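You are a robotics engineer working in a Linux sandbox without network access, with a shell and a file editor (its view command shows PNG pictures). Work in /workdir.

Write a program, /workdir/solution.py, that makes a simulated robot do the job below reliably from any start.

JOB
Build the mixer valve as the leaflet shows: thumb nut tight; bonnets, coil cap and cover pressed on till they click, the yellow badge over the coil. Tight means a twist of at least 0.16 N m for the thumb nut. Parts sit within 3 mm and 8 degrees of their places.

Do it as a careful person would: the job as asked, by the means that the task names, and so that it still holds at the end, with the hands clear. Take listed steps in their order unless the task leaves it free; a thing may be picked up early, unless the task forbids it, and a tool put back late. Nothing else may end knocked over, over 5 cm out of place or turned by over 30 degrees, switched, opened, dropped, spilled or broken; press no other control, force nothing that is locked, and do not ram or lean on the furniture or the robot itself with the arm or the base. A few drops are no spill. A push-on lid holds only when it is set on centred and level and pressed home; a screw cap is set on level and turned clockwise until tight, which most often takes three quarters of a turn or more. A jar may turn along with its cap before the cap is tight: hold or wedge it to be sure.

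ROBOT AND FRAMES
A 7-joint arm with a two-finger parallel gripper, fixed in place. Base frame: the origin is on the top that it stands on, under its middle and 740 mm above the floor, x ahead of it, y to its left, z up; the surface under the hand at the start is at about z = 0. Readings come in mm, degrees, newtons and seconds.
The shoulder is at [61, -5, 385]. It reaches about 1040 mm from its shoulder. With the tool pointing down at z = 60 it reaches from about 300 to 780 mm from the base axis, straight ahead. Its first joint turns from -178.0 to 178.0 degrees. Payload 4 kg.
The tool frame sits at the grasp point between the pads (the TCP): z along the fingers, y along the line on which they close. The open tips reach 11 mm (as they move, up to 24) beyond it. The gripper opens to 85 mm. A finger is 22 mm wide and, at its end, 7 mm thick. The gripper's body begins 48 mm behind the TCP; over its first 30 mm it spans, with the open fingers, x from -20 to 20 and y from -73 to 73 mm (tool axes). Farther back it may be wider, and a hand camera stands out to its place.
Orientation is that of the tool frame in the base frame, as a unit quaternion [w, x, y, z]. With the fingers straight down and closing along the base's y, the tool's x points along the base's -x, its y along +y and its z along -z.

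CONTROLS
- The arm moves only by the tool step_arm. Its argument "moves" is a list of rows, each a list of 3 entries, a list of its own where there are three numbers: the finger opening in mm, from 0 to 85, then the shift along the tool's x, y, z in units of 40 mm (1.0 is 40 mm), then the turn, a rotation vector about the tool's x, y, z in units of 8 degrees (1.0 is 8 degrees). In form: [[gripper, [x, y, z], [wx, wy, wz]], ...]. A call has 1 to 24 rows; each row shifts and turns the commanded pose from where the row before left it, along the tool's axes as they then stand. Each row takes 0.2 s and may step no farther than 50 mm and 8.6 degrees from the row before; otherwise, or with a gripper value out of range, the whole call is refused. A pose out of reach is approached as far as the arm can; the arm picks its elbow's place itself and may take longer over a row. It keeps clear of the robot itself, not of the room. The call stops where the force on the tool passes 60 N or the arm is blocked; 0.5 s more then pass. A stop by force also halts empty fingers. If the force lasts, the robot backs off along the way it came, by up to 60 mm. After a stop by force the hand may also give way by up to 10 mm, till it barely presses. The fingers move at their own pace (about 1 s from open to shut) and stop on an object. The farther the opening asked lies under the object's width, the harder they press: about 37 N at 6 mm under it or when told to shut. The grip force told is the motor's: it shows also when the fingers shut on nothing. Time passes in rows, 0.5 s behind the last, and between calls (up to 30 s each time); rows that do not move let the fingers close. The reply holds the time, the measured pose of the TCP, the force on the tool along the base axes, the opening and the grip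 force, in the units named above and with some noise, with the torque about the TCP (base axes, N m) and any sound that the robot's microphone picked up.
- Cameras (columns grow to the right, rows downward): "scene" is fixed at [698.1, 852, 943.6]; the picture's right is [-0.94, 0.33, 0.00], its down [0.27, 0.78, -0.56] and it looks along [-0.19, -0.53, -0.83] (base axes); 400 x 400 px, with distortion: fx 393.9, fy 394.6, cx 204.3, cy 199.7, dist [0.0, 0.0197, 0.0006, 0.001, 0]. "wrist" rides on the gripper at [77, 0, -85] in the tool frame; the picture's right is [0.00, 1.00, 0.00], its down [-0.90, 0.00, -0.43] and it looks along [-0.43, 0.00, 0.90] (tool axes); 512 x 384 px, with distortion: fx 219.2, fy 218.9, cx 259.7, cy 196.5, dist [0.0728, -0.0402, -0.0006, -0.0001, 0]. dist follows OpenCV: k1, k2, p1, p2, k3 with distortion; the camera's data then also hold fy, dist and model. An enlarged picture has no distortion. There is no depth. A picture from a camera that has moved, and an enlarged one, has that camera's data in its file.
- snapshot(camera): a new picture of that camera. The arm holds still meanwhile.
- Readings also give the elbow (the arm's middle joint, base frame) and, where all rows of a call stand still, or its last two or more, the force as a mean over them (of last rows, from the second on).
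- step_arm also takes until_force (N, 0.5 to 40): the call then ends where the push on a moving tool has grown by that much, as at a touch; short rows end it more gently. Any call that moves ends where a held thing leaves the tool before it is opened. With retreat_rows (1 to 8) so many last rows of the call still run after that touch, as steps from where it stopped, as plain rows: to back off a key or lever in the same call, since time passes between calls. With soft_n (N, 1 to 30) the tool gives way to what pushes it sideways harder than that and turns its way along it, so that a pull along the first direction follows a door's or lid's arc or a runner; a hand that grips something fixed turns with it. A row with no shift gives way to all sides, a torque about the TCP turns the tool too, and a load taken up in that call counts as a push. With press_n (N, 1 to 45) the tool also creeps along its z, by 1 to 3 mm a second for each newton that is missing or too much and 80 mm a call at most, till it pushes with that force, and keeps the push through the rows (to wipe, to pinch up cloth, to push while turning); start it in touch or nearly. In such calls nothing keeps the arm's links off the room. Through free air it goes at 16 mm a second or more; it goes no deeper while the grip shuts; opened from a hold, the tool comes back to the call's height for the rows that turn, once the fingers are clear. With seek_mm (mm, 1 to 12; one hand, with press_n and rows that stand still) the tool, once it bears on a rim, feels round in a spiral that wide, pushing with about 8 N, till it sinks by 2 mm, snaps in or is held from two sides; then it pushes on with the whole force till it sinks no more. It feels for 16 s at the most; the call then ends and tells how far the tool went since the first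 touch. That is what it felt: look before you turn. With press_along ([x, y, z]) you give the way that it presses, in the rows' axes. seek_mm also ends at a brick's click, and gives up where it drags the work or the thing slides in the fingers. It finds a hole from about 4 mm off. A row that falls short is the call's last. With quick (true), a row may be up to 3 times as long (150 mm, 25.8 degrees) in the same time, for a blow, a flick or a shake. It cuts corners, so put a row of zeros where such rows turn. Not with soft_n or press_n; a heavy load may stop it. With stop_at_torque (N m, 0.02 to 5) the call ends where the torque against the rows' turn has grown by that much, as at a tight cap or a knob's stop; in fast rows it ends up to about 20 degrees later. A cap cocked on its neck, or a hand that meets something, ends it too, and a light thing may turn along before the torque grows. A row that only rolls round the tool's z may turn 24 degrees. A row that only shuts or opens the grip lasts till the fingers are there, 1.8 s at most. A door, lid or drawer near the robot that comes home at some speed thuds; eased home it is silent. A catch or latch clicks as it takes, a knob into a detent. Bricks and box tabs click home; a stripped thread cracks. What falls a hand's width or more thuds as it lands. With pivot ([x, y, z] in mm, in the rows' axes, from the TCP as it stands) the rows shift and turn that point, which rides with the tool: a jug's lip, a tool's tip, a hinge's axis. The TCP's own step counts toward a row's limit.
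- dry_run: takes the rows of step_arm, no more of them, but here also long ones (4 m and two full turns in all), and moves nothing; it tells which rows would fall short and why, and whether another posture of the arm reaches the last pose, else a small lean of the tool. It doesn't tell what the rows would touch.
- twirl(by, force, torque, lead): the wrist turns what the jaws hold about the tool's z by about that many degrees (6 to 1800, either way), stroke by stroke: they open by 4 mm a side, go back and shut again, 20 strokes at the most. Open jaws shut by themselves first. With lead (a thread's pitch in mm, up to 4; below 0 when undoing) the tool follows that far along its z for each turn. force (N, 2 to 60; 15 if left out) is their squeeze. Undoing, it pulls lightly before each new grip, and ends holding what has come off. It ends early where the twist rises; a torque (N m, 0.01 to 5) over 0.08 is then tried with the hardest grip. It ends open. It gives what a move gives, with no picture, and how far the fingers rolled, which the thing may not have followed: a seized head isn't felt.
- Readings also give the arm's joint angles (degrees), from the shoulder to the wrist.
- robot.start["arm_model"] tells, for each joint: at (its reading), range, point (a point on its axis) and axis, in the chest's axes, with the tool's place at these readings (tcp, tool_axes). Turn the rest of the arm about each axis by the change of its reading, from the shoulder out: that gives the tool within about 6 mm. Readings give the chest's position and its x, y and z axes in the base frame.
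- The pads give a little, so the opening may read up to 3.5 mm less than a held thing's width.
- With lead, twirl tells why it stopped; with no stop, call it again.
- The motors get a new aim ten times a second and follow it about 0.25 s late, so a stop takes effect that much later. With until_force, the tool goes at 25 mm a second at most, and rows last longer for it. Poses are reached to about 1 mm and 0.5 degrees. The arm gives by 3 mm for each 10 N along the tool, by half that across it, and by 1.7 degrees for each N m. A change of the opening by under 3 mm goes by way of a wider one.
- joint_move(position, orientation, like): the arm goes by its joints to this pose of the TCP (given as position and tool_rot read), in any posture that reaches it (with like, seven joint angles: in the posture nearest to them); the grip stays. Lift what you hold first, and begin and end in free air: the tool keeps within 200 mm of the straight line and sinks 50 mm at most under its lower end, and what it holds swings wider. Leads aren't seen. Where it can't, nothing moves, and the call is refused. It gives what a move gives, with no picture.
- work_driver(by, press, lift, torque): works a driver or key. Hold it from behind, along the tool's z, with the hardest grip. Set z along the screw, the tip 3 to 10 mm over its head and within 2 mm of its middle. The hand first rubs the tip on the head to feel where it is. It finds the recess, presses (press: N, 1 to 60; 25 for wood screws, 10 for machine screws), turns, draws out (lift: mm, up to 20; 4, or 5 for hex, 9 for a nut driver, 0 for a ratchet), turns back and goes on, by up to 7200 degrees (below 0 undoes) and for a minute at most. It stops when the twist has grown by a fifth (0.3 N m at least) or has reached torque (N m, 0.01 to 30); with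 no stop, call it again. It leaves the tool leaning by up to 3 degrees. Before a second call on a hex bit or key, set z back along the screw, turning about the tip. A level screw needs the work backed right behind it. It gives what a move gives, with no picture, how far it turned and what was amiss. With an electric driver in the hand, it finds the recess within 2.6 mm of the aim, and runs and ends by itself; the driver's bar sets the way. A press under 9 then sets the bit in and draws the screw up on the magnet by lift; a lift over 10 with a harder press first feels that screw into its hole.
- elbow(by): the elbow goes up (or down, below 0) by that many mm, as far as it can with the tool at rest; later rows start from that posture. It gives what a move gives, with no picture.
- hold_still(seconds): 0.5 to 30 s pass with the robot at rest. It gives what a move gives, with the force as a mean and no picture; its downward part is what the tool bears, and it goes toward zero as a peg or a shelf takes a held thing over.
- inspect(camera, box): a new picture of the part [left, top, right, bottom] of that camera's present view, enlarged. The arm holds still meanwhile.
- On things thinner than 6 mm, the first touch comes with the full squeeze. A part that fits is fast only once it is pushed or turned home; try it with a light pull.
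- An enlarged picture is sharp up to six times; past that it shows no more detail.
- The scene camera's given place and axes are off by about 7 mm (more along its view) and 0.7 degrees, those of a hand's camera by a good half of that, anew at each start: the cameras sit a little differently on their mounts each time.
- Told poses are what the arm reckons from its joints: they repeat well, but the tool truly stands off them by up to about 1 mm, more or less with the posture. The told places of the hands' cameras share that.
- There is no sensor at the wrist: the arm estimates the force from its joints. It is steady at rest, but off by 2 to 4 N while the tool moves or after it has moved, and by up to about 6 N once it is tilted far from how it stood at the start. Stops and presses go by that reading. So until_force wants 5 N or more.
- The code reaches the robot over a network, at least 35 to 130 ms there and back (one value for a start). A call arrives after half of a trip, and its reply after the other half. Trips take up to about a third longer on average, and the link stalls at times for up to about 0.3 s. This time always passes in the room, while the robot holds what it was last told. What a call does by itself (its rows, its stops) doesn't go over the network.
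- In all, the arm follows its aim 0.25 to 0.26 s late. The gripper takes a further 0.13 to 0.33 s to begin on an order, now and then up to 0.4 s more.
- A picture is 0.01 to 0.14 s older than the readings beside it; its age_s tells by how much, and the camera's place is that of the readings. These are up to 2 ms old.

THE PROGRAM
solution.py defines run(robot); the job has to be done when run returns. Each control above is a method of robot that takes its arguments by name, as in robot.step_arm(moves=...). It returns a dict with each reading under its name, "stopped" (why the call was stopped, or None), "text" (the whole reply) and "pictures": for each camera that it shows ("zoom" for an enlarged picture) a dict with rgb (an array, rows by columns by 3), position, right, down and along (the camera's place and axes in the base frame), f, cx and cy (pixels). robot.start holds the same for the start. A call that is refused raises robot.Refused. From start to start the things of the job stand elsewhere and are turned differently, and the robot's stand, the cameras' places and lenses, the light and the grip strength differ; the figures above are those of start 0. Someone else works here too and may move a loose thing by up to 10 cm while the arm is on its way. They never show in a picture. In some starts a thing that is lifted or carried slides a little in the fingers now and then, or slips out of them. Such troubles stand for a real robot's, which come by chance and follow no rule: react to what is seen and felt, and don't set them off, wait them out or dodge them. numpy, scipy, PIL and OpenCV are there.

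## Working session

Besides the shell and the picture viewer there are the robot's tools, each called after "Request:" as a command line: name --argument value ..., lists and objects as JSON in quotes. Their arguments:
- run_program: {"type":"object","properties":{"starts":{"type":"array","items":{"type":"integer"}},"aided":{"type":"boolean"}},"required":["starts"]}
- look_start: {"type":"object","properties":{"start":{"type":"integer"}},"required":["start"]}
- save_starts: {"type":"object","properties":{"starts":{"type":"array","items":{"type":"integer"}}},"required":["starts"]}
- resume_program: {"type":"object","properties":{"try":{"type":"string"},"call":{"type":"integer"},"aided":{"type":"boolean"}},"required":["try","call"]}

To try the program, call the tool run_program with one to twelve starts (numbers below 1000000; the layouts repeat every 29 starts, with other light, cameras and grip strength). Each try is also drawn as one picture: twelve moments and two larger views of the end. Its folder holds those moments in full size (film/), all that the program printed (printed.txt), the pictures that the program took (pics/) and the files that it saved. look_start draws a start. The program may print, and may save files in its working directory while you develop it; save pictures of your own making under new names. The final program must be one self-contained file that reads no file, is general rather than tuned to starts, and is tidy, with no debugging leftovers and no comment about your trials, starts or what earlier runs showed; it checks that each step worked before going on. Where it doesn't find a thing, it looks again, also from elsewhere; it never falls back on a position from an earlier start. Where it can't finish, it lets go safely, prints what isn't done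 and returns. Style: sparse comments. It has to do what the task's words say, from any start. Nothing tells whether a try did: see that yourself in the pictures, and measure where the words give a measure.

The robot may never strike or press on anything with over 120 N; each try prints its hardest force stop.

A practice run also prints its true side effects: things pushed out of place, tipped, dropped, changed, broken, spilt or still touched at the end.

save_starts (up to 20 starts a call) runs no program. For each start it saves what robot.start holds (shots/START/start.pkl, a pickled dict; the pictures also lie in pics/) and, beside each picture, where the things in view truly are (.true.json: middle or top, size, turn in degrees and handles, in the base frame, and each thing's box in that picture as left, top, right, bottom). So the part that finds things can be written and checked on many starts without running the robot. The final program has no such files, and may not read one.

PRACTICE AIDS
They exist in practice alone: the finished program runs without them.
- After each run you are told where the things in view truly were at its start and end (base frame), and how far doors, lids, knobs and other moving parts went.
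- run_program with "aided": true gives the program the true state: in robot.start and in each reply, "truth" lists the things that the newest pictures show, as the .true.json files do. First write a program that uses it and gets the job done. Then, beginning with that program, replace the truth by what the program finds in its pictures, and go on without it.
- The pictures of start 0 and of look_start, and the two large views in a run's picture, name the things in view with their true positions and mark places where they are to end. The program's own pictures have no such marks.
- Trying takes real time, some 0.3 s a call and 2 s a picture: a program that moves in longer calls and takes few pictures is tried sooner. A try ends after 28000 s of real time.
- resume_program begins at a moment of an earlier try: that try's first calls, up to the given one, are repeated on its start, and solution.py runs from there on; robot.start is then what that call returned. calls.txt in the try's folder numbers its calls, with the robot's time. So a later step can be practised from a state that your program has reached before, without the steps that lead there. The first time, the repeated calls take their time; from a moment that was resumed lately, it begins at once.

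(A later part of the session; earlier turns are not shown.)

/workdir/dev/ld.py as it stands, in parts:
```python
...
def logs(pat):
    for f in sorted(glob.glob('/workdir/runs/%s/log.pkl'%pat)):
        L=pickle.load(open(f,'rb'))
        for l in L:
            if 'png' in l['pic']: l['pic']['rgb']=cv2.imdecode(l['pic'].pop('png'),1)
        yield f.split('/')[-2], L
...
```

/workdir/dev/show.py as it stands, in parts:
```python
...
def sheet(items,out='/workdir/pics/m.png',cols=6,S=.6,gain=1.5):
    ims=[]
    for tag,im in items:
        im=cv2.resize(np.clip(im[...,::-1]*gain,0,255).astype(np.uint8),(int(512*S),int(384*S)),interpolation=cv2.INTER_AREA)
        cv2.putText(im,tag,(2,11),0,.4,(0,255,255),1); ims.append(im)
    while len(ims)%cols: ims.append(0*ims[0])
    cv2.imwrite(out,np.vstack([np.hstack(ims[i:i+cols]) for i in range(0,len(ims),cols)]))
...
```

```bash
cd /workdir; cat src/d_job.py
```

```text
@dataclass(frozen=True)
class Step:
    """Where a part goes: along the body, with its foot meeting the rim at one height and seated at another."""
    kind: Kind
    u: float
    rim: float
    seated: float
    socket: bool = False
    clicks: bool = False


STEPS = [Step(SLEEVE, RED, SEAT_TOP, 74.7, socket=True), Step(SLEEVE, BLUE, SEAT_TOP, 74.7, socket=True),
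         Step(PISTON, RED, 106.3, 74.7, socket=True), Step(PISTON, BLUE, 106.3, 74.7, socket=True),
         Step(SPRING, RED, 106.3, 96.5, socket=True), Step(SPRING, BLUE, 106.3, 96.5, socket=True),
         Step(RED_BONNET, RED, 116, 94.7, clicks=True), Step(BLUE_BONNET, BLUE, 116, 94.7, clicks=True),
         Step(KEEPER, POST, POST_TOP, 120.7), Step(NUT, POST, POST_TOP, 123.5),
         Step(PLUNGER, TUBE, TUBE_TOP, 74.7, socket=True), Step(COIL, TUBE, 113, 74.6),
         Step(CAP, TUBE, 113, 103.8, clicks=True), Step(COVER, MIDDLE, 139, 67.9, clicks=True)]
CARRY_HEIGHT = 44
NUT_STARTED = 128.5


class Job:
    def __init__(self, robot):
        self.robot = robot
        self.arm = Arm(robot)
        self.lens = robot.start["pictures"]["wrist"]
        self.mount = np.zeros(6)
        self.todo, self.failed_grips = list(STEPS), []
        self.bench = self.hold = self.last_seen = None

    # Looking

    def picture(self, box):
        reply = self.arm.listen(self.robot.inspect(camera="wrist", box=[int(v) for v in box]))
        return View(reply["pictures"]["zoom"], self.mount)

    def look(self, point, span):
        """An enlarged picture that shows span mm to each side of the point."""
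        arm, lens = self.arm, self.lens
        d = (point - arm.p - arm.axes @ CAMERA) @ arm.axes @ CAMERA_AXES - self.mount[:3]
        d[2] = max(d[2], 20)
        half = np.clip(span / d[2] * lens["f"], 32, 191) * np.array([4 / 3, 1])
        middle = np.clip(d[:2] / d[2] * lens["f"] + [lens["cx"], lens["cy"]], half, np.array([512, 384]) - half)
        return self.picture([*(middle - half), *(middle + half)])

    def camera_to(self, eye, yaw, lean):
        axes = down(yaw, lean)
        self.arm.move(eye - axes @ CAMERA, axes)

    def find_body(self):
        arm = self.arm
        arm.move(arm.aim * FLAT + 380 * UP)
        arm.straighten()
        scene = self.robot.start["pictures"]["scene"]
        ahead = heading(scene["position"] - scene["along"] * scene["position"][2] / scene["along"][2] - SHOULDER)
        for radius, side in (520, 0), (420, 20), (420, -20), (380, 45), (380, -45):
            spot = SHOULDER * FLAT + radius * unit(ahead + side)
            self.camera_to(spot + 450 * UP, ahead + side, 20)
            for span in 170, 300:
                for x, y, _ in seat_pairs(self.look(spot + DECK * UP, span)):
                    body = body_in(self.look(np.array([x, y, SEAT_TOP]), 75))
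                    if body is not None:
                        return body
        raise Stuck("the valve body is not to be seen")

    def measure_body(self, rough):
        middle, yaw = np.array([*rough[:2], 0]) - 5 * unit(rough[2]), rough[2]
        views = []
        for ahead, left, z, spin, lean in (
                (0, 0, 440, 0, 0), (30, 0, 300, 80, 0), (30, 0, 300, 0, 30), (10, -60, 300, 0, 0), (10, 100, 300, 0, 0),
                (30, 0, 290, -80, 0), (90, 0, 270, 0, 0), (0, 0, 290, 0, 0)):
            self.camera_to(middle + ahead * unit(yaw) + left * unit(yaw + 90) + z * UP, yaw + spin, lean)
            views.append(self.look(middle + 88 * UP, 72))
        values = calibrate(views, rough)
        self.mount = values[4:]
        tint = tints(views[0].colour(np.vstack([ring(middle + k * 75 * unit(yaw + 90), 25) for k in (-1, 1)])))
        self.bench = Bench(np.array([values[0], values[1], values[3]]), values[2], tint)

    def overlook(self, spot):
        """Brings the camera high over the spot, as nearly as the arm reaches."""
        yaw, far = heading(spot - SHOULDER), np.clip(apart(spot, SHOULDER), 290, 860)
        axes = down(yaw, np.interp(far, [260, 400, 720, 860], [0, 20, 20, 40]))
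        self.arm.opening = 85
        self.travel(SHOULDER * FLAT + far * unit(yaw) + 440 * UP - axes @ CAMERA, axes)

    def look_down(self, point, yaw, lean, span):
        """A picture from straight above the point."""
        points, blocks = hand(self.arm.opening), self.bench.blocks()
        for height, slant in product((190, 230, 280), (min(lean, 25), min(lean, 25) - 15, 30, 45)):
            height += 50 * (span > 80)
            axes = down(yaw, max(slant, np.degrees(np.arctan(0.75 * span / height)) - 15))
            p = point + height * UP - axes @ CAMERA
            if workable(p, axes) and room(points, p, axes, blocks) > 15 and self.try_travel(p, axes):
                return self.look(point, span)
        self.overlook(point)
        return self.look(point, span)

    def survey(self, aside):
        bench, views = self.bench, []
        for u in -245, -50, 145, 335:
            row = bench.on_body(u) + aside * unit(bench.yaw + 90)
            self.overlook(row - 50 * unit(bench.yaw))
            views += [self.look(row + side * unit(bench.yaw + 90), 130) for side in (-120, 120)]
        for view in views:
            bench.note_bare(view)
        if not bench.leaflet:
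            bench.find_leaflet()
        for view in views:
            bench.note_things(view)
        return views

    def missing(self):
        return Counter(step.kind.name for step in self.todo) - Counter(thing.kind.name for thing in self.bench.things)

    def identify(self, kind, near, view, least):
        """The part as the view from above shows it near the spot, or None."""
        for thing in self.bench.note_things(view):
            if thing.kind is kind and apart(thing.top, near) < 10:
                exact = refined(thing, view)
                thing.top, thing.yaw = exact.top, exact.yaw
                return thing
        shapes = {COVER: TIPPED, KEEPER: []}.get(kind, [kind])
        found = filter(None, (fallen(shape, view, near, self.bench, least) for shape in shapes))
        thing = max(found, key=lambda thing: thing.score, default=None)
        if thing:
            self.bench.things.append(thing)
        return thing

    def search(self, kind):
        """Looks for a part that is not accounted for, first where it was last seen, then ever wider."""
        bench, tried = self.bench, []
        near = bench.origin if self.last_seen is None else self.last_seen * FLAT
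        for aside in None, 0, 110, -110, 260, None:
            if kind.name not in self.missing():
                return
            if aside is None:
                self.overlook(near - 50 * unit(heading(near - SHOULDER)))
                views = [self.look(near, 135)]
                bench.note_bare(views[0])
                bench.note_things(views[0])
            else:
                views = self.survey(aside * (-1 if aside > 200 and bench.leaflet_side() > 0 else 1))
            spots = sorted((spot for view in views for spot in bench.strays(view, kind)), key=lambda spot: apart(spot, near))
            last_resort = aside is None and bool(tried)
            tried = [] if last_resort else tried
            limit = len(tried) + 6
            for spot in spots:
                if kind.name in self.missing() and len(tried) < limit and all(apart(spot, other) > 15 for other in tried):
                    tried.append(spot)
                    view = self.look_down(spot, heading(spot - SHOULDER), 0, 50 + kind.length / 2)
                    self.identify(kind, spot, view, 0.36 if last_resort else 0.5)
        if kind.name in self.missing():
            raise Stuck(f"no {kind.name} is to be seen")

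    def sits(self, step):
        """Whether the part shows in its place."""
        bench, kind = self.bench, step.kind
        thing = Thing(kind, bench.on_body(step.u, step.seated + kind.height), bench.yaw)
        return any(shows_fitted(thing, self.look_down(thing.top, bench.yaw + spin, lean, 30 + kind.length / 2.4))
                   for spin, lean in ((0, 0), (50, 20)))

    # Moving

    def route(self, p, axes):
        """A way to the pose, clear of everything; a held part stays low over the bench for as long as it can."""
        arm, blocks = self.arm, self.bench.blocks()
        if self.hold:
            points = np.vstack([hand(arm.width), self.hold.points()])
        else:
            points = hand(max(arm.opening, arm.width))
        start, end = np.array(attitude(arm.aim, arm.aim_axes)), np.array(attitude(p, axes))
        count = int(np.clip(np.ceil(max(apart(arm.aim, p) / 25, abs(end - start).max() / 12)), 2, 15))
        line = []
        for share in np.linspace(0, 1, count + 1):
            at, (yaw, lean) = (arm.aim + share * (p - arm.aim)) * FLAT, start + share * (end - start)
            line.append((at, down(yaw + heading(at - SHOULDER), lean)))

        def lowest(at, turned, floor, margin):
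            z = max(CARRY_HEIGHT - (points @ turned[2]).min(), floor)
            while room(points, at + z * UP, turned, blocks) < margin:
                z += 10
            return z

        slope = np.linspace(arm.aim[2], p[2], count + 1)
        floors = [0 * slope] if self.hold else [np.full_like(slope, slope.max()), slope, 0 * slope]
        for (margin, rise), floor in product(((16, 0), (16, 60), (6, 0)), floors):
            z = np.array([lowest(*pose, least, margin) + rise for pose, least in zip(line, floor)])
            z = ndimage.maximum_filter1d(np.minimum(np.maximum.accumulate(z), np.maximum.accumulate(z[::-1])[::-1]), 3)
            poses = [(at + height * UP, turned) for (at, turned), height in zip(line, z)]
            poses = [poses[0], *poses, poses[-1], (p, axes)]
            if arm.can_follow(poses):
                return poses
        return None

    def try_travel(self, p, axes):
        poses = self.route(p, axes)
        if poses:
            self.arm.follow(poses, 25 if self.hold else 40)
        return bool(poses)

    def regroup(self):
        """Goes up high and takes the plain posture."""
        arm = self.arm
        outward = heading(arm.aim - SHOULDER)
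        if not self.try_travel(SHOULDER * FLAT + 420 * unit(outward) + 370 * UP, down(outward)):
            arm.rise(370 - arm.aim[2], 40)
        arm.straighten()

    def travel(self, p, axes):
        if not self.try_travel(p, axes):
            self.regroup()
            if not self.try_travel(p, axes):
                raise Trouble("there is no free way for the hand")

    # Taking parts

    def placing(self, hold, step):
        """The tool's pose with the part's foot at height 0 over its place, if it can be put on from this hold."""
        bench, kind = self.bench, hold.kind
        steepness = -hold.axes[2, 2]
        if (kind is not step.kind or hold.tilt or hold.skew or abs(hold.offset) > (25 if kind is COVER else 8)
                or steepness < (0.999 if kind is NUT else 0.85 if kind is KEEPER else 0.62)):
            return None
        for spin in (0, 180) if kind is KEEPER else (0,):
            p, axes = hold.tool_for(bench.on_body(step.u, kind.height / 2), bench.yaw + spin)
            if workable(p + step.seated * UP, axes) and workable(p + (step.rim + 20) * UP, axes):
                return p, axes
        return None

    def grasps(self, thing, step):
        """The ways to take the thing, the best first: cost, hold, the thing's heading in it, and the opening."""
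        kind = thing.kind
        blocks, own = self.bench.blocks(thing), np.array([block_of(thing)])
        if kind.length or thing.tilt == 90:
            yaws = [thing.yaw] if kind.length or kind.under else [thing.yaw, thing.yaw + 180]
        elif thing.tilt and kind in BONNETS:
            yaws = thing.yaw + np.array([0, 180, -25, 25, 155, 205])
        else:
            yaws = heading(thing.top - SHOULDER) + np.arange(-180, 180, 15)
        wide = 85 if step.kind is COVER else 2 * kind.radius + 16
        hands, ways = {opening: hand(opening) for opening in (wide, wide - 7) if opening > 2 * kind.radius}, []
        for cost, hold in (turning_holds if thing.tilt else plain_holds)(thing):
            cost += 14 * (not thing.tilt and self.placing(hold, step) is None)
            for yaw in yaws:
                p, axes = hold.tool_at(thing, yaw)
                for opening, points in hands.items() if workable(p, axes) and workable(p + 45 * UP, axes) else ():
                    margin = min(room(points, p, axes, blocks), room(PALM, p, axes, own) + 6)
                    crowding = max(14 - margin, 0) ** 2 / 15 + 30 * (margin < 1.5)
                    narrowness = (wide - opening) / 7 * (1 + abs(hold.skew))
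                    failures = sum(np.linalg.norm(turn_between(axes, other)) < 8 for other in self.failed_grips)
                    ways.append((cost + strain(p, axes) + crowding + narrowness + 6 * failures, hold, yaw, opening))
        return sorted(ways, key=lambda way: way[0])

    def locate(self, step):
        """Finds a part for the step and measures it from straight above."""
        kind, bench = step.kind, self.bench
        if self.arm.twisted():
            self.regroup()
        self.search(kind)
        thing = max((thing for thing in bench.things if thing.kind.name == kind.name), key=lambda t: (t.tilt, t.score))
        self.last_seen, yaw, lean = thing.middle, heading(thing.top - SHOULDER), 0
        if thing.tilt:
            view = self.look_down(thing.middle, yaw, lean, 45)
        else:
            for _, hold, turned, self.arm.opening in self.grasps(thing, step)[:1]:
                p, axes = hold.tool_at(thing, turned)
                yaw, lean = heading(axes[:, 1]) + 90, attitude(p, axes)[1]
            view = self.look_down(thing.top, yaw, lean, 18 + max(kind.radius, kind.length / 2))
        bench.things.remove(thing)
        thing = self.identify(kind, thing.middle, view, min(0.5, 0.8 * thing.score))
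        if thing is None:
            raise Trouble("it is not where it was")
        if thing.kind is COVER_ON_SIDE:
            thing.yaw = self.heading_on_side(thing)
        return thing

    def heading_on_side(self, cover):
        """The heading that has the lying cover's badge on its right and its open side on its left."""
        for yaw in cover.yaw, cover.yaw + 180:
            self.overlook(cover.top + 180 * unit(yaw - 90))
            view = self.look(cover.middle, 110)
            disc = ring(np.zeros(3), 13) @ stance(yaw + 90, 90).T + cover.middle + cover.kind.radius * unit(yaw - 90)
            if any(is_yellow(view.colour(disc + u * unit(yaw))) for u in (-BADGE, BADGE)):
                return yaw
        self.bench.things.remove(cover)
        raise Trouble("its badge does not show")

    def pick(self, thing, step):
        kind, arm, bench = thing.kind, self.arm, self.bench
        for _, hold, yaw, arm.opening in self.grasps(thing, step)[:30]:
            p, axes = hold.tool_at(thing, yaw)
            poses = self.route(p + (kind.depth + 30) * UP, axes)
            if poses and arm.can_follow(poses + [(p, axes)]):
                break
            self.failed_grips.append(axes)
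        else:
            self.regroup()
            raise Trouble("it is out of reach")
        arm.follow(poses)
        bench.things.remove(thing)
        upright = not thing.tilt and kind not in TIPPED
        if upright and not shows(thing, self.look(thing.top, 18 + max(kind.radius, kind.length / 2)), 2.5):
            raise Trouble("it has moved")
        arm.move(p + (kind.depth + 6) * UP, step=20)
        flat_on_bench = kind is KEEPER and thing.top[2] < 6
        if arm.feel(p - 5 * flat_on_bench * UP, 8, 5):
            arm.move(arm.aim + (tip(2 * kind.radius) - tip(arm.opening) + 0.3) * UP)
        arm.grip(0)
        if not -4 < arm.width - 2 * kind.radius < (8 if hold.skew else 2.5):
            self.failed_grips.append(axes)
            raise Trouble("the grip missed it")
        if kind is KEEPER and thing.top[2] > 10:
            bench.body.append(block_of(thing))
        if not hold.skew:
            hold.middle = (thing.middle - arm.p) @ arm.axes * [1, 0, 1]
        self.hold = hold
        arm.rise(30, 15)
        self.check_grip()

    def holding(self):
        return self.hold is not None and self.arm.width > 2 * self.hold.kind.radius - 5

    def check_grip(self):
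        if not self.holding():
            raise Trouble("it slipped out of the fingers")

    def foot(self):
        arm, hold = self.arm, self.hold
        return (arm.p + arm.axes @ hold.middle)[2] - hold.kind.height / 2 - self.bench.origin[2]

    def let_go(self):
        arm, kind = self.arm, self.hold.kind
        arm.grip(2 * kind.radius + (26 if kind is COVER else 14))
        self.hold = None
        arm.rise(kind.depth + 30)

    def free_spots(self):
        """Where the held part can be put down, the handiest first."""
        arm, bench, hold = self.arm, self.bench, self.hold
        kind, blocks = hold.kind, bench.blocks()
        points = np.vstack([hand(min(2 * kind.radius + 20, 85)), hold.points()])
        here, ways = arm.p + arm.axes @ hold.middle, []
        spots = bench.cells[::7, ::7][bench.inland[::7, ::7] > 50] + resting(kind, hold.tilt) * UP
        for yaw, spot in product(range(0, 360, 30), spots):
            if 360 < apart(spot, SHOULDER) < (760 if kind.length > 100 else 660):
                p, axes = hold.tool_for(spot, yaw, hold.tilt)
                if workable(p, axes) and workable(p + 45 * UP, axes):
                    ways.append((apart(spot, here) / 60 + strain(p, axes), spot, yaw, p, axes))
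        for _, spot, yaw, p, axes in sorted(ways, key=lambda way: way[0]):
            if bench.bears(p + hold.points() @ axes.T, 25) and room(points, p, axes, blocks) > 22:
                yield Thing.about(kind, spot, yaw, 1.5, hold.tilt), p, axes

    def roll_over(self):
        """Rolls the fallen cover to its left over its lower edge, till it settles a quarter turn on."""
        arm, bench, hold = self.arm, self.bench, self.hold
        points, blocks = np.vstack([hand(85), hold.points()]), bench.blocks()
        for thing, p, axes in self.free_spots():
            left = unit(thing.yaw + 90)
            edge = thing.top * FLAT + hold.kind.radius * left
            rolls = [turn(-angle * unit(thing.yaw)) for angle in (0, 22, 44, 66)]
            poses = [(edge + roll @ (p - edge) + 10 * UP, roll @ axes) for roll in rolls]
            last, rolled = poses[-1]
            poses.append((last - 70 * rolled[:, 2], rolled))
            if (bench.bears(edge[None] + 80 * left, 25) and last[2] + (hand(85) @ rolled[2]).min() > 14
                    and all(workable(*pose) and room(points, *pose, blocks) > 20 for pose in poses)):
                way = self.route(p + 22 * UP, axes)
                if way and arm.can_follow(way + poses):
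                    arm.follow(way + poses[:-1], 25)
                    arm.feel(last - 13 * UP)
                    arm.grip(85)
                    self.hold, self.last_seen = None, edge
                    arm.move(arm.aim - 70 * rolled[:, 2], step=8)
                    arm.rise(130)
                    return
        raise Stuck("there is no room to turn the cover up")

    def set_down(self, step):
        if self.hold.kind in TIPPED:
            return self.roll_over()
        for tries in 12, 60:
            handy = (spot for spot in self.free_spots() if any(way[0] < 9 for way in self.grasps(spot[0], step)))
            for thing, p, axes in islice(handy, tries):
                if self.try_travel(p + 22 * UP, axes):
                    self.check_grip()
                    self.arm.feel(p - 6 * UP)
                    self.check_grip()
                    self.let_go()
                    self.bench.things.append(thing)
                    return
            self.regroup()
        raise Stuck(f"there is no room to put the {step.kind.name} down")

    # Fitting parts

    def sink(self, base, end):
        """Lowers the part's foot to that height, past light touches; tells whether it got there."""
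        for _ in range(4):
            before = self.foot()
            touched = self.arm.feel(base + end * UP)
            self.check_grip()
            if not touched or self.foot() < end + 2.5:
                return True
            if self.foot() > before - 1:
                break
        return False

    def put_on(self, step):
        kind, arm, hold = step.kind, self.arm, self.hold
        base, axes = self.placing(hold, step)
        self.travel(base + (step.rim + 18) * UP, axes)
        self.check_grip()
        arm.move(base + (step.rim + 8) * UP, step=20)
        end = NUT_STARTED if kind is NUT else step.seated + 0.5 if step.clicks else step.seated - 1
        if step.socket:
            end = max(end, step.rim + 1.5 + tip(2 * kind.radius) * -axes[2, 2] + 11 * abs(axes[2, 0]) - base[2])
        arm.heard = ""
        if kind is COVER:
            arm.feel(base + 85 * UP, 6, 5)
        if not self.sink(base, end):
            arm.press(8, seek_mm=4)
            base = arm.aim * FLAT + base[2] * UP
            if "snap" not in arm.heard and self.foot() > end + 2.5 and not self.sink(base, end):
                raise Trouble("it does not go on")
        for force in 17, 24:
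            if step.clicks and "snap" not in arm.heard:
                arm.press(force, 8)
        if kind is NUT:
            arm.twirl(360)
        self.let_go()
        arm.unwind()

    def push_top(self, step, force):
        """Pushes on the part with shut fingers; tells how far it stands proud of its place."""
        arm, bench, kind = self.arm, self.bench, step.kind
        arm.grip(0)
        seated = bench.on_body(step.u, step.seated + kind.height + 5 * (kind in BONNETS) + tip(0))
        self.travel(seated + 20 * UP, down(bench.yaw))
        arm.feel(seated - 5 * UP)
        if force:
            arm.press(force, 8)
        proud = arm.p[2] - seated[2]
        arm.move(seated + 40 * UP, step=20)
        return proud

    def tighten(self, step):
        arm, bench = self.arm, self.bench
        on_knurl, axes = bench.on_body(step.u, 131 + tip(2 * NUT.radius)), down(bench.yaw)
        for _ in range(9):
            if apart(arm.p, on_knurl) > 4 or arm.p[2] > on_knurl[2] + 10:
                arm.opening = 40
                self.travel(on_knurl + 30 * UP, axes)
            arm.unwind()
            arm.move(on_knurl, down(heading(arm.aim_axes[:, 0])), step=10)
            if "torque asked for" in arm.twirl(720):
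                arm.rise(30)
                arm.unwind()
                if self.push_top(step, 0) < 2.5:
                    return
                arm.opening = 40
                arm.move(on_knurl + 30 * UP, axes)
                arm.move(on_knurl, step=10)
                arm.twirl(-270)
        raise Stuck("the thumb nut does not come tight")

    def free_hand(self, step):
        """After a mishap: a part that is still held goes back on the bench, and the hand comes up empty."""
        arm = self.arm
        if self.holding():
            arm.rise(max(step.rim + 15 - self.foot(), 0) * (self.foot() > 60), 10)
            self.set_down(step)
        else:
            if self.hold:
                self.last_seen, self.hold = arm.p, None
            arm.grip(max(arm.width, 2 * step.kind.radius) + 12)
            arm.rise(max(90 - arm.aim[2], 30))

    def fit(self, step):
        bench, mishap = self.bench, False
        self.arm.heard, self.failed_grips = "", []
        for _ in range(20):
            try:
                if mishap:
                    lost_on_body = self.hold and not self.holding() and apart(self.arm.p, bench.on_body(step.u)) < 60
                    self.free_hand(step)
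                    mishap = False
                    if not lost_on_body:
                        continue
                else:
                    thing = self.locate(step)
                    self.pick(thing, step)
                    if thing.tilt or not self.placing(self.hold, step):
                        self.set_down(step)
                        continue
                    self.put_on(step)
                    self.last_seen = bench.on_body(step.u)
                if self.sits(step):
                    break
            except (Trouble, self.robot.Refused) as trouble:
                print(f"{step.kind.name}: {trouble}")
                mishap = True
        else:
            raise Stuck(f"the {step.kind.name} could not be fitted")
        bench.body.append(block_of(Thing(step.kind, bench.on_body(step.u, step.seated + step.kind.height), bench.yaw)))
        if step.kind is NUT:
            self.tighten(step)
        elif step.clicks and "snap" not in self.arm.heard and self.push_top(step, 30) > 2:
            raise Stuck(f"the {step.kind.name} does not click home")

    def build(self):
        self.measure_body(self.find_body())
        for aside in 0, 110, -110:
            if self.missing():
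                self.survey(aside)
        while self.todo:
            self.fit(self.todo[0])
            del self.todo[0]

    def give_up(self):
        arm = self.arm
        with suppress(Trouble, Stuck, self.robot.Refused):
            if self.holding():
                self.free_hand(self.todo[0])
        with suppress(Trouble, self.robot.Refused):
            if self.holding():
                arm.feel(arm.aim * FLAT, 6, 5)
            arm.grip(arm.width + 14)
            arm.rise(100)


def run(robot):
    job = Job(robot)
    try:
        job.build()
        print("The mixer valve is built.")
    except (Trouble, Stuck, robot.Refused) as trouble:
        job.give_up()
        print(f"Stopped: {trouble}. Not done: " + ", ".join(step.kind.name for step in job.todo))
```

```bash
cd /workdir; cat mk; cat dev/top2.py; cat dev/dbg.py; cat dev/ld.py dev/show.py dev/ed.py; ls runs | tail -20; ls runs/023*
```

```text
#!/bin/bash
cd /workdir; cat src/a_core.py src/b_see.py src/c_hand.py src/d_job.py "$@" > solution.py && python -c "import ast;ast.parse(open('solution.py').read())"


import random as _rnd
_done = set()
_put_on = Job.put_on
del STEPS[:-1]
_sv = Job.survey
def _s2(self, aside):
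    if not self.bench.things: _sv(self, 130)
    return _sv(self, aside)
Job.survey = _s2
def _p(self, step):
    hold = self.hold; arm = self.arm; bench = self.bench
    if _done: return _put_on(self, step)
    _done.add(1); _rnd.seed(int(self.robot.start['position'][0] * 10))
    pts = np.vstack([hand(85), hold.points()]); blocks = bench.blocks()
    spots = list(bench.cells[::7, ::7][bench.inland[::7, ::7] > 80]); _rnd.shuffle(spots)
    for spot in spots:
        if not 500 < apart(spot, SHOULDER) < 900: continue
        yaw = heading(spot - SHOULDER) + _rnd.uniform(-30, 30)
        p, axes = hold.tool_for(spot + 95 * UP, yaw); R = turn(_rnd.choice([-50, 50]) * unit(yaw))
        q = spot + 95 * UP + R @ (p - spot - 95 * UP)
        if workable(p, axes) and room(pts, p - 60 * UP, axes, blocks) > 30 and room(pts, q - 20 * UP, R @ axes, blocks) > 15 and self.try_travel(p, axes) and arm.can_follow([(q, R @ axes)]):
            arm.move(q, R @ axes); arm.grip(85); arm.send(arm.still(4)); arm.rise(40); arm.grip(0); arm.move(p + 60 * UP, axes)
            print('TOPPLE', p)
            raise Trouble('toppled')
    print('NOSPOT', len(spots))
    return _put_on(self, step)
Job.put_on = _p
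_h = Job.heading_on_side
def _hh(self, cover):
    y = _h(self, cover); print('# heading', y)
    if len(_done) == 1 and int(self.robot.start['position'][0] * 10) % 2:
        _done.add(2); print('FLIP'); return y + 180
    return y
Job.heading_on_side = _hh
_trace(Job, 'roll_over')


import pickle as _pk, sys as _sys, traceback as _tb
np.set_printoptions(suppress=True, precision=1, linewidth=200)
LOG = []
def _picture(self, box):
    r = self.arm.listen(self.robot.inspect(camera="wrist", box=[int(v) for v in box]))
    f = _sys._getframe(1); names = []
    while f and len(names) < 3:
        if f.f_code.co_name not in ('look', 'look_down', 'w', 'g', '<listcomp>', '<lambda>', '<genexpr>'): names.append(f.f_code.co_name)
        f = f.f_back
    pic = dict(r['pictures']['zoom']); pic['png'] = cv2.imencode('.jpg', pic.pop('rgb'), [1, 98, cv2.IMWRITE_JPEG_SAMPLING_FACTOR, cv2.IMWRITE_JPEG_SAMPLING_FACTOR_444])[1]
    h = self.hold; b = self.bench
    LOG.append(dict(tag=self.todo[0].kind.name + ' ' + '<'.join(names[:2]), step=14 - len(self.todo), pic=pic, p=self.arm.p, R=self.arm.axes, w=self.arm.width,
                    truth=r.get('truth'), mount=self.mount, t=self.arm.reply['time'], hold=h and (h.kind.name, h.middle, h.axes),
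                    body=b and (b.origin, b.yaw, b.tint), blocks=b and b.blocks()))
    return View(r["pictures"]["zoom"], self.mount)
Job.picture = _picture
def _short(v):
    if isinstance(v, Thing): return '<%s %s yaw %.0f tilt %.0f s %.2f>' % (v.kind.name, v.middle, v.yaw, v.tilt, v.score)
    if isinstance(v, (Step, Hold)): return v.kind.name
    if isinstance(v, Kind): return v.name
    if isinstance(v, (View, Job, Arm)): return ''
    if isinstance(v, float): return '%.1f' % v
    return str(v)[:70]
def _trace(cls, name):
    f = getattr(cls, name)
    def w(self, *a, **k):
        arm = getattr(self, 'arm', self); out = 'EXC'
        try:
            out = f(self, *a, **k); return out
        finally:
            h = getattr(self, 'hold', None)
            print('#%d p%d t%.0f' % (arm.robot._n, len(LOG), arm.reply['time']), name, *map(_short, a), '->', '' if out is None or name == 'survey' else _short(out), '|', arm.p, np.round(attitude(arm.p, arm.axes)),
                  'w', arm.width, 'foot %.1f' % self.foot() if h else '', arm.heard, 'J', np.round(arm.reply['joint angles']).astype(int) if name in ('pick', 'set_down', 'regroup') else '', flush=True)
    setattr(cls, name, w)
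for _n in 'survey identify pick set_down sink put_on push_top sits regroup free_hand'.split(): _trace(Job, _n)
for _n in 'twirl press'.split(): _trace(Arm, _n)
_cg = Job.check_grip
def g(self):
    if _sys._getframe(1).f_code.co_name in ('pick', 'put_on'):
        self.look(self.arm.p + self.arm.axes @ self.hold.middle, 18 + max(self.hold.kind.radius, self.hold.kind.length / 2))
    _cg(self)
Job.check_grip = g
class _Spy:
    def __init__(s, robot): s._r = robot; s._f = open('spy.txt', 'w'); s._n = 0
    def __getattr__(s, name):
        x = getattr(s._r, name)
        if name in ('start', 'Refused'): return x
        def call(**kw):
            r = x(**kw); s._n += 1
            keep = [l for l in r['text'].splitlines() if not l.startswith(('chest', 'tool_rot', 'wrist_torque', 'truth')) and len(l) < 400]
            print(s._n, name, {k: (len(v) if k == 'moves' else v) for k, v in kw.items()}, ' | '.join(keep), file=s._f, flush=True)
            return r
        return call
main = run
def run(robot):
    robot = _Spy(robot)
    out = open('out.txt', 'w'); so = _sys.stdout; _sys.stdout = out
    try: main(robot)
    except Exception: _tb.print_exc(file=out); print('FAILED', repr(_sys.exc_info()[1]), file=so)
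    finally:
        _sys.stdout = so; out.close(); _pk.dump(LOG, open('log.pkl', 'wb'))
        print('\n'.join(l[:110] for l in open('out.txt').read().splitlines() if not l.startswith(('#', ' ')))[-900:])
import sys,pickle,glob,cv2,numpy as np,time
np.set_printoptions(suppress=True, precision=2, linewidth=220)
def src(*names):
    g={'__name__':'sol'}
    import types
    m=types.ModuleType('sol'); sys.modules['sol']=m
    exec(compile(''.join(open('/workdir/src/%s.py'%n).read() for n in names),'sol','exec'),m.__dict__)
    return {k:v for k,v in m.__dict__.items() if not k.startswith('__')}
def logs(pat):
    for f in sorted(glob.glob('/workdir/runs/%s/log.pkl'%pat)):
        L=pickle.load(open(f,'rb'))
        for l in L:
            if 'png' in l['pic']: l['pic']['rgb']=cv2.imdecode(l['pic'].pop('png'),1)
        yield f.split('/')[-2], L
NAME={'ceramic sleeve':'sleeve','flow piston':'piston','piston spring':'spring','solenoid plunger':'plunger','copper coil':'coil','valve cover':'cover'}
def nm(t): return NAME.get(t['name'],t['name'])
import sys,pickle,cv2,numpy as np,re
def sheet(items,out='/workdir/pics/m.png',cols=6,S=.6,gain=1.5):
    ims=[]
    for tag,im in items:
        im=cv2.resize(np.clip(im[...,::-1]*gain,0,255).astype(np.uint8),(int(512*S),int(384*S)),interpolation=cv2.INTER_AREA)
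        cv2.putText(im,tag,(2,11),0,.4,(0,255,255),1); ims.append(im)
    while len(ims)%cols: ims.append(0*ims[0])
    cv2.imwrite(out,np.vstack([np.hstack(ims[i:i+cols]) for i in range(0,len(ims),cols)]))
if __name__=='__main__':
    import glob
    from ld import logs
    L=next(logs(sys.argv[1]))[1]
    sel=sys.argv[2] if len(sys.argv)>2 else '.'
    if re.match(r'^[\d,\-]+$',sel):
        idx=[]
        for p in sel.split(','):
            q=p.split('-'); idx+=range(int(q[0]),min(len(L),int(q[-1])+1))
    else: idx=[i for i,l in enumerate(L) if re.search(sel,l['tag'])]
    sheet([('%d %s'%(i,L[i]['tag']),L[i]['pic']['rgb']) for i in idx],cols=int(sys.argv[3]) if len(sys.argv)>3 else 6,S=float(sys.argv[4]) if len(sys.argv)>4 else .6)
def sub(path, a, b, n=1):
    path='/workdir/src/'+{'A':'a_core','B':'b_see','C':'c_hand','D':'d_job'}[path]+'.py'
    s=open(path).read(); assert s.count(a)==n, (path, a, s.count(a)); open(path,'w').write(s.replace(a,b))
019_start47
019_start50
020_start40
020_start50
020_start54
021_start48
021_start62
021_start63
021_start64
021_start65
021_start66
021_start67
021_start68
021_start70
021_start71
022_start47
022_start61
022_start70
023_start61
023_start70
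runs/023_start61:
calls.txt
film
film.png
log.pkl
out.txt
pics
printed.txt
solution.py
spy.txt

runs/023_start70:
calls.txt
film
film.png
log.pkl
out.txt
pics
printed.txt
solution.py
spy.txt
```

```bash
cd /workdir; cat runs/023_start61/out.txt | head -150
```

```text
#37 p18 t45 survey 130 ->  | [ 813.2 -131.   328.3] [ 0. 30.] w 85.2   J 
#53 p26 t71 survey 0 ->  | [ 823.  -259.7  326.7] [ 0. 34.] w 85.2   J 
#57 p27 t86 identify cover [ 861.2 -327.1   40.5]  0.5 -> <cover [ 860.8 -327.9   40.5] yaw 6 tilt 0 s 0.94> | [ 837.  -329.3  209.9] [28. 30.] w 85.2   J 
#66 p29 t97 pick <cover [ 860.8 -327.9   40.5] yaw 6 tilt 0 s 0.94> cover ->  | [ 848.2 -328.9   99.6] [29. 40.] w 58.1 foot 30.2  J [-33  77  -9  41 -29  34  60]
TOPPLE [546.5 -85.8 124.2]
cover: toppled
#78 p29 t120 free_hand cover ->  | [547.  -85.8 214.2] [-27.  40.] w 70.3   J 
#85 p31 t130 identify cover [ 498.7 -126.1   50. ]  0.5 -> <cover [ 498.6 -125.2   29. ] yaw 129 tilt 0 s 0.90> | [ 435.4 -107.8  196.4] [0. 7.] w 85.2   J 
#88 p32 t138 identify cover [ 498.6 -125.2   29. ]  0.5 -> <cover [ 498.9 -125.8   29. ] yaw 129 tilt 0 s 0.82> | [451.9 -68.1 211.3] [-40.   2.] w 85.2   J 
# heading 309.4943461122486
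FLIP
#102 p35 t161 pick <cover [ 498.9 -125.8   29. ] yaw 489 tilt 0 s 0.82> cover ->  | [ 498.3 -126.2   85.3] [-34.   0.] w 79.9 foot 30.5  J [ -43   57  -44  104 -123  -44   98]
#112 p35 t180 roll_over ->  | [465.3   4.5 135.2] [-120.    1.] w 85.2   J 
#112 p35 t180 set_down cover ->  | [465.3   4.5 135.2] [-120.    1.] w 85.2   J [  91  100   61  145 -176   32  -25]
#123 p35 t189 regroup ->  | [466.2   5.8 138.1] [-0. -0.] w 85.2   J [ 20  39  27 114 -31  34  30]
#129 p37 t196 identify cover [521.8 -26.6  50. ]  0.5 -> <cover [519.8 -27.9  40.5] yaw 60 tilt 0 s 0.94> | [454.6 -23.1 196.6] [0. 7.] w 85.2   J 
#132 p38 t205 identify cover [519.8 -27.9  40.5]  0.5 -> <cover [521.1 -25.8  40.5] yaw 60 tilt 0 s 0.88> | [482.4 -92.3 234. ] [72.  2.] w 85.2   J 
#140 p39 t219 pick <cover [521.1 -25.8  40.5] yaw 60 tilt 0 s 0.88> cover ->  | [520.9 -26.  114.4] [63. -0.] w 58.1 foot 29.6  J [  6  44  15 104 -18  34  79]
#149 p39 t237 roll_over ->  | [528.  121.9 217.7] [-14.  -0.] w 85.2   J 
#149 p39 t237 set_down cover ->  | [528.  121.9 217.7] [-14.  -0.] w 85.2   J [ 42  66   3  66  43  99 -54]
#155 p41 t245 identify cover [527.4  39.4  50. ]  0.5 -> <cover [526.5  41.1  29. ] yaw 1 tilt 0 s 0.94> | [461.2  34.6 196.5] [-0.  7.] w 85.2   J 
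#158 p42 t252 identify cover [526.5  41.1  29. ]  0.5 -> <cover [526.5  39.8  29. ] yaw 1 tilt 0 s 0.78> | [452.4  40.3 211.4] [-5.  2.] w 85.2   J 
cover: its badge does not show
#166 p44 t266 free_hand cover ->  | [485.3 201.4 364. ] [-0. 20.] w 85.2   J 
#172 p46 t273 identify cover [527.6  39.3  50. ]  0.5 -> <cover [526.7  40.   29. ] yaw 1 tilt 0 s 0.93> | [461.2  33.1 196.4] [0. 7.] w 85.2   J 
#175 p47 t280 identify cover [526.7  40.   29. ]  0.5 -> <cover [526.6  40.   29. ] yaw 1 tilt 0 s 0.79> | [452.   39.2 211.3] [-5.  2.] w 85.2   J 
cover: its badge does not show
#183 p49 t294 free_hand cover ->  | [485.6 201.6 364.4] [-0. 20.] w 85.2   J 
#189 p51 t301 identify cover [527.5  39.3  50. ]  0.5 -> <cover [526.4  41.1  29. ] yaw 1 tilt 0 s 0.94> | [460.9  34.2 196.6] [0. 7.] w 85.2   J 
#192 p52 t308 identify cover [526.4  41.1  29. ]  0.5 -> <cover [526.6  40.9  29. ] yaw 1 tilt 0 s 0.79> | [452.2  40.5 211.1] [-5.  2.] w 85.2   J 
cover: its badge does not show
#200 p54 t321 free_hand cover ->  | [486.3 202.4 363.5] [-0. 20.] w 85.2   J 
#206 p56 t328 identify cover [527.3  39.   50. ]  0.5 -> <cover [526.6  39.8  29. ] yaw 1 tilt 0 s 0.92> | [460.6  33.6 196.3] [0. 7.] w 85.2   J 
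#209 p57 t335 identify cover [526.6  39.8  29. ]  0.5 -> <cover [526.7  41.1  29. ] yaw 0 tilt 0 s 0.78> | [451.8  38.8 211.1] [-5.  2.] w 85.2   J 
cover: its badge does not show
#217 p59 t349 free_hand cover ->  | [486.1 201.9 364. ] [-0. 20.] w 85.2   J 
#223 p61 t356 identify cover [527.5  39.4  50. ]  0.5 -> <cover [526.5  39.9  29. ] yaw 1 tilt 0 s 0.94> | [461.6  33.9 196.3] [0. 7.] w 85.2   J 
#226 p62 t363 identify cover [526.5  39.9  29. ]  0.5 -> <cover [526.8  39.9  29. ] yaw 1 tilt 0 s 0.79> | [452.1  39.5 210.6] [-5.  2.] w 85.2   J 
cover: its badge does not show
#234 p64 t377 free_hand cover ->  | [486.4 200.8 364.9] [-0. 20.] w 85.2   J 
#240 p66 t384 identify cover [527.6  39.   50. ]  0.5 -> <cover [526.6  39.8  29. ] yaw 1 tilt 0 s 0.92> | [461.4  33.7 195.7] [0. 7.] w 85.2   J 
#243 p67 t391 identify cover [526.6  39.8  29. ]  0.5 -> <cover [526.9  39.9  29. ] yaw 1 tilt 0 s 0.78> | [452.1  39.4 210.9] [-5.  2.] w 85.2   J 
cover: its badge does not show
#251 p69 t405 free_hand cover ->  | [486.6 201.8 363.5] [-0. 20.] w 85.2   J 
#257 p71 t412 identify cover [527.5  39.4  50. ]  0.5 -> <cover [526.4  39.7  29. ] yaw 1 tilt 0 s 0.92> | [461.2  34.2 196.2] [0. 7.] w 85.2   J 
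#260 p72 t419 identify cover [526.4  39.7  29. ]  0.5 -> <cover [526.7  39.5  29. ] yaw 1 tilt 0 s 0.78> | [452.6  39.1 211.3] [-5.  1.] w 85.2   J 
cover: its badge does not show
#268 p74 t434 free_hand cover ->  | [487.  201.  363.3] [-0. 20.] w 85.2   J 
#274 p76 t440 identify cover [527.5  39.4  50. ]  0.5 -> <cover [526.7  39.6  29. ] yaw 1 tilt 0 s 0.93> | [461.6  34.1 196.3] [-0.  7.] w 85.2   J 
#277 p77 t448 identify cover [526.7  39.6  29. ]  0.5 -> <cover [526.6  39.9  29. ] yaw 1 tilt 0 s 0.78> | [452.5  38.5 210.6] [-5.  2.] w 85.2   J 
cover: its badge does not show
#285 p79 t462 free_hand cover ->  | [485.8 200.5 365. ] [ 0. 20.] w 85.2   J 
Stopped: the cover could not be fitted. Not done: cover
```

```bash
cd /workdir/dev; cat ../runs/023_start70/out.txt | head -30; python - <<'E'
from ld import *
import show
items=[]
for r,L in logs('023*'):
    idx=[i for i,l in enumerate(L) if 'heading' in l['tag'] or '_hh' in l['tag']]
    print(r,idx[:10])
    for i in idx[:4]: items.append((r[-2:]+' %d'%i,L[i]['pic']['rgb']))
show.sheet(items,cols=4,S=.8)
E
```

```text
#37 p18 t44 survey 130 ->  | [670.3 482.7 328.5] [-0. 32.] w 85.2   J 
#54 p26 t74 survey 0 ->  | [766.  398.  326.8] [ 0. 35.] w 85.2   J 
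#57 p27 t86 identify cover [846.5 418.1  40.5]  0.5 -> <cover [847.  418.2  40.5] yaw 69 tilt 0 s 0.96> | [815.8 401.5 325. ] [ 0. 40.] w 85.2   J 
#66 p29 t99 pick <cover [847.  418.2  40.5] yaw 69 tilt 0 s 0.96> cover ->  | [834.2 384.6 106.7] [43. 50.] w 58.0 foot 30.0  J [  8  86 -25  28 -28  45  80]
TOPPLE [606.  637.1 131.3]
cover: toppled
#77 p29 t118 free_hand cover ->  | [605.5 637.1 221.1] [-20.  50.] w 70.5   J 
#80 p29 t139 regroup ->  | [333.  319.3 369.3] [-6.  0.] w 70.5   J [44 18 -7 93  2 70 -8]
#87 p31 t148 identify cover [646.  556.3  50. ]  0.5 -> <cover [644.9 555.4  29. ] yaw 12 tilt 0 s 0.92> | [597.8 511.2 196.6] [0. 7.] w 85.2   J 
#90 p32 t157 identify cover [644.9 555.4  29. ]  0.5 -> <cover [645.5 555.6  29. ] yaw 13 tilt 0 s 0.92> | [602.5 546.2 191.8] [-33.  20.] w 85.2   J 
cover: its badge does not show
#98 p34 t171 free_hand cover ->  | [571.5 685.8 355. ] [ 0. 40.] w 85.2   J 
#105 p36 t179 identify cover [646.  554.6  50. ]  0.5 -> <cover [645.2 555.4  29. ] yaw 12 tilt 0 s 0.92> | [597.4 508.9 196.7] [-0.  7.] w 85.2   J 
#108 p37 t188 identify cover [645.2 555.4  29. ]  0.5 -> <cover [645.  554.9  29. ] yaw 12 tilt 0 s 0.92> | [602.7 546.5 191.9] [-33.  20.] w 85.2   J 
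cover: its badge does not show
#116 p39 t202 free_hand cover ->  | [572.1 684.9 355.1] [ 0. 40.] w 85.2   J 
#123 p41 t210 identify cover [645.7 555.   50. ]  0.5 -> <cover [645.1 555.   29. ] yaw 12 tilt 0 s 0.92> | [598.1 508.7 196.1] [-0.  7.] w 85.2   J 
#126 p42 t219 identify cover [645.1 555.   29. ]  0.5 -> <cover [644.9 555.5  29. ] yaw 13 tilt 0 s 0.92> | [603.5 545.8 191.7] [-33.  20.] w 85.2   J 
# heading 12.90654879592293
FLIP
#138 p44 t236 pick <cover [644.9 555.5  29. ] yaw 193 tilt 0 s 0.92> cover ->  | [640.9 554.6  84.4] [-31.  20.] w 80.0 foot 29.9  J [ 50  79   8  28   4  57 -38]
#147 p44 t255 roll_over ->  | [311.  387.8 213.1] [-117.   42.] w 85.2   J 
#147 p44 t255 set_down cover ->  | [311.  387.8 213.1] [-117.   42.] w 85.2   J [102  52   9 125 -90 -61 -78]
#151 p44 t275 regroup ->  | [288.3 353.1 370.6] [-6.  0.] w 85.2   J [54 17 -4 93  2 70 -8]
#157 p46 t281 identify cover [364.  432.3  50. ]  0.5 -> <cover [366.  391.5  40.5] yaw 112 tilt 0 s 0.92> | [325.4 378.  195.9] [-0.  7.] w 85.2   J 
#160 p47 t292 identify cover [366.  391.5  40.5]  0.5 -> <cover [364.8 393.1  40.5] yaw 112 tilt 0 s 0.88> | [394.6 322.2 233.6] [68.  2.] w 85.2   J 
#168 p48 t306 pick <cover [364.8 393.1  40.5] yaw 112 tilt 0 s 0.88> cover ->  | [365.6 393.4 115.1] [60.  0.] w 58.0 foot 30.4  J [ 43  48 -14  95  17  39  46]
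#176 p48 t322 roll_over ->  | [199.1 374.8 217.5] [21. -1.] w 85.2   J 
#176 p48 t322 set_down cover ->  | [199.1 374.8 217.5] [21. -1.] w 85.2   J [108  51  -4 115  66  74 -78]
#182 p50 t332 identify cover [272.  404.3  50. ]  0.5 -> <cover [280.  374.1  29. ] yaw 90 tilt 0 s 0.81> | [240.7 345.9 196. ] [-0.  7.] w 85.2   J 
023_start61 [32, 33, 42, 43, 47, 48, 52, 53, 57, 58]
023_start70 [32, 33, 37, 38, 42, 51, 52, 56, 57, 61]
```

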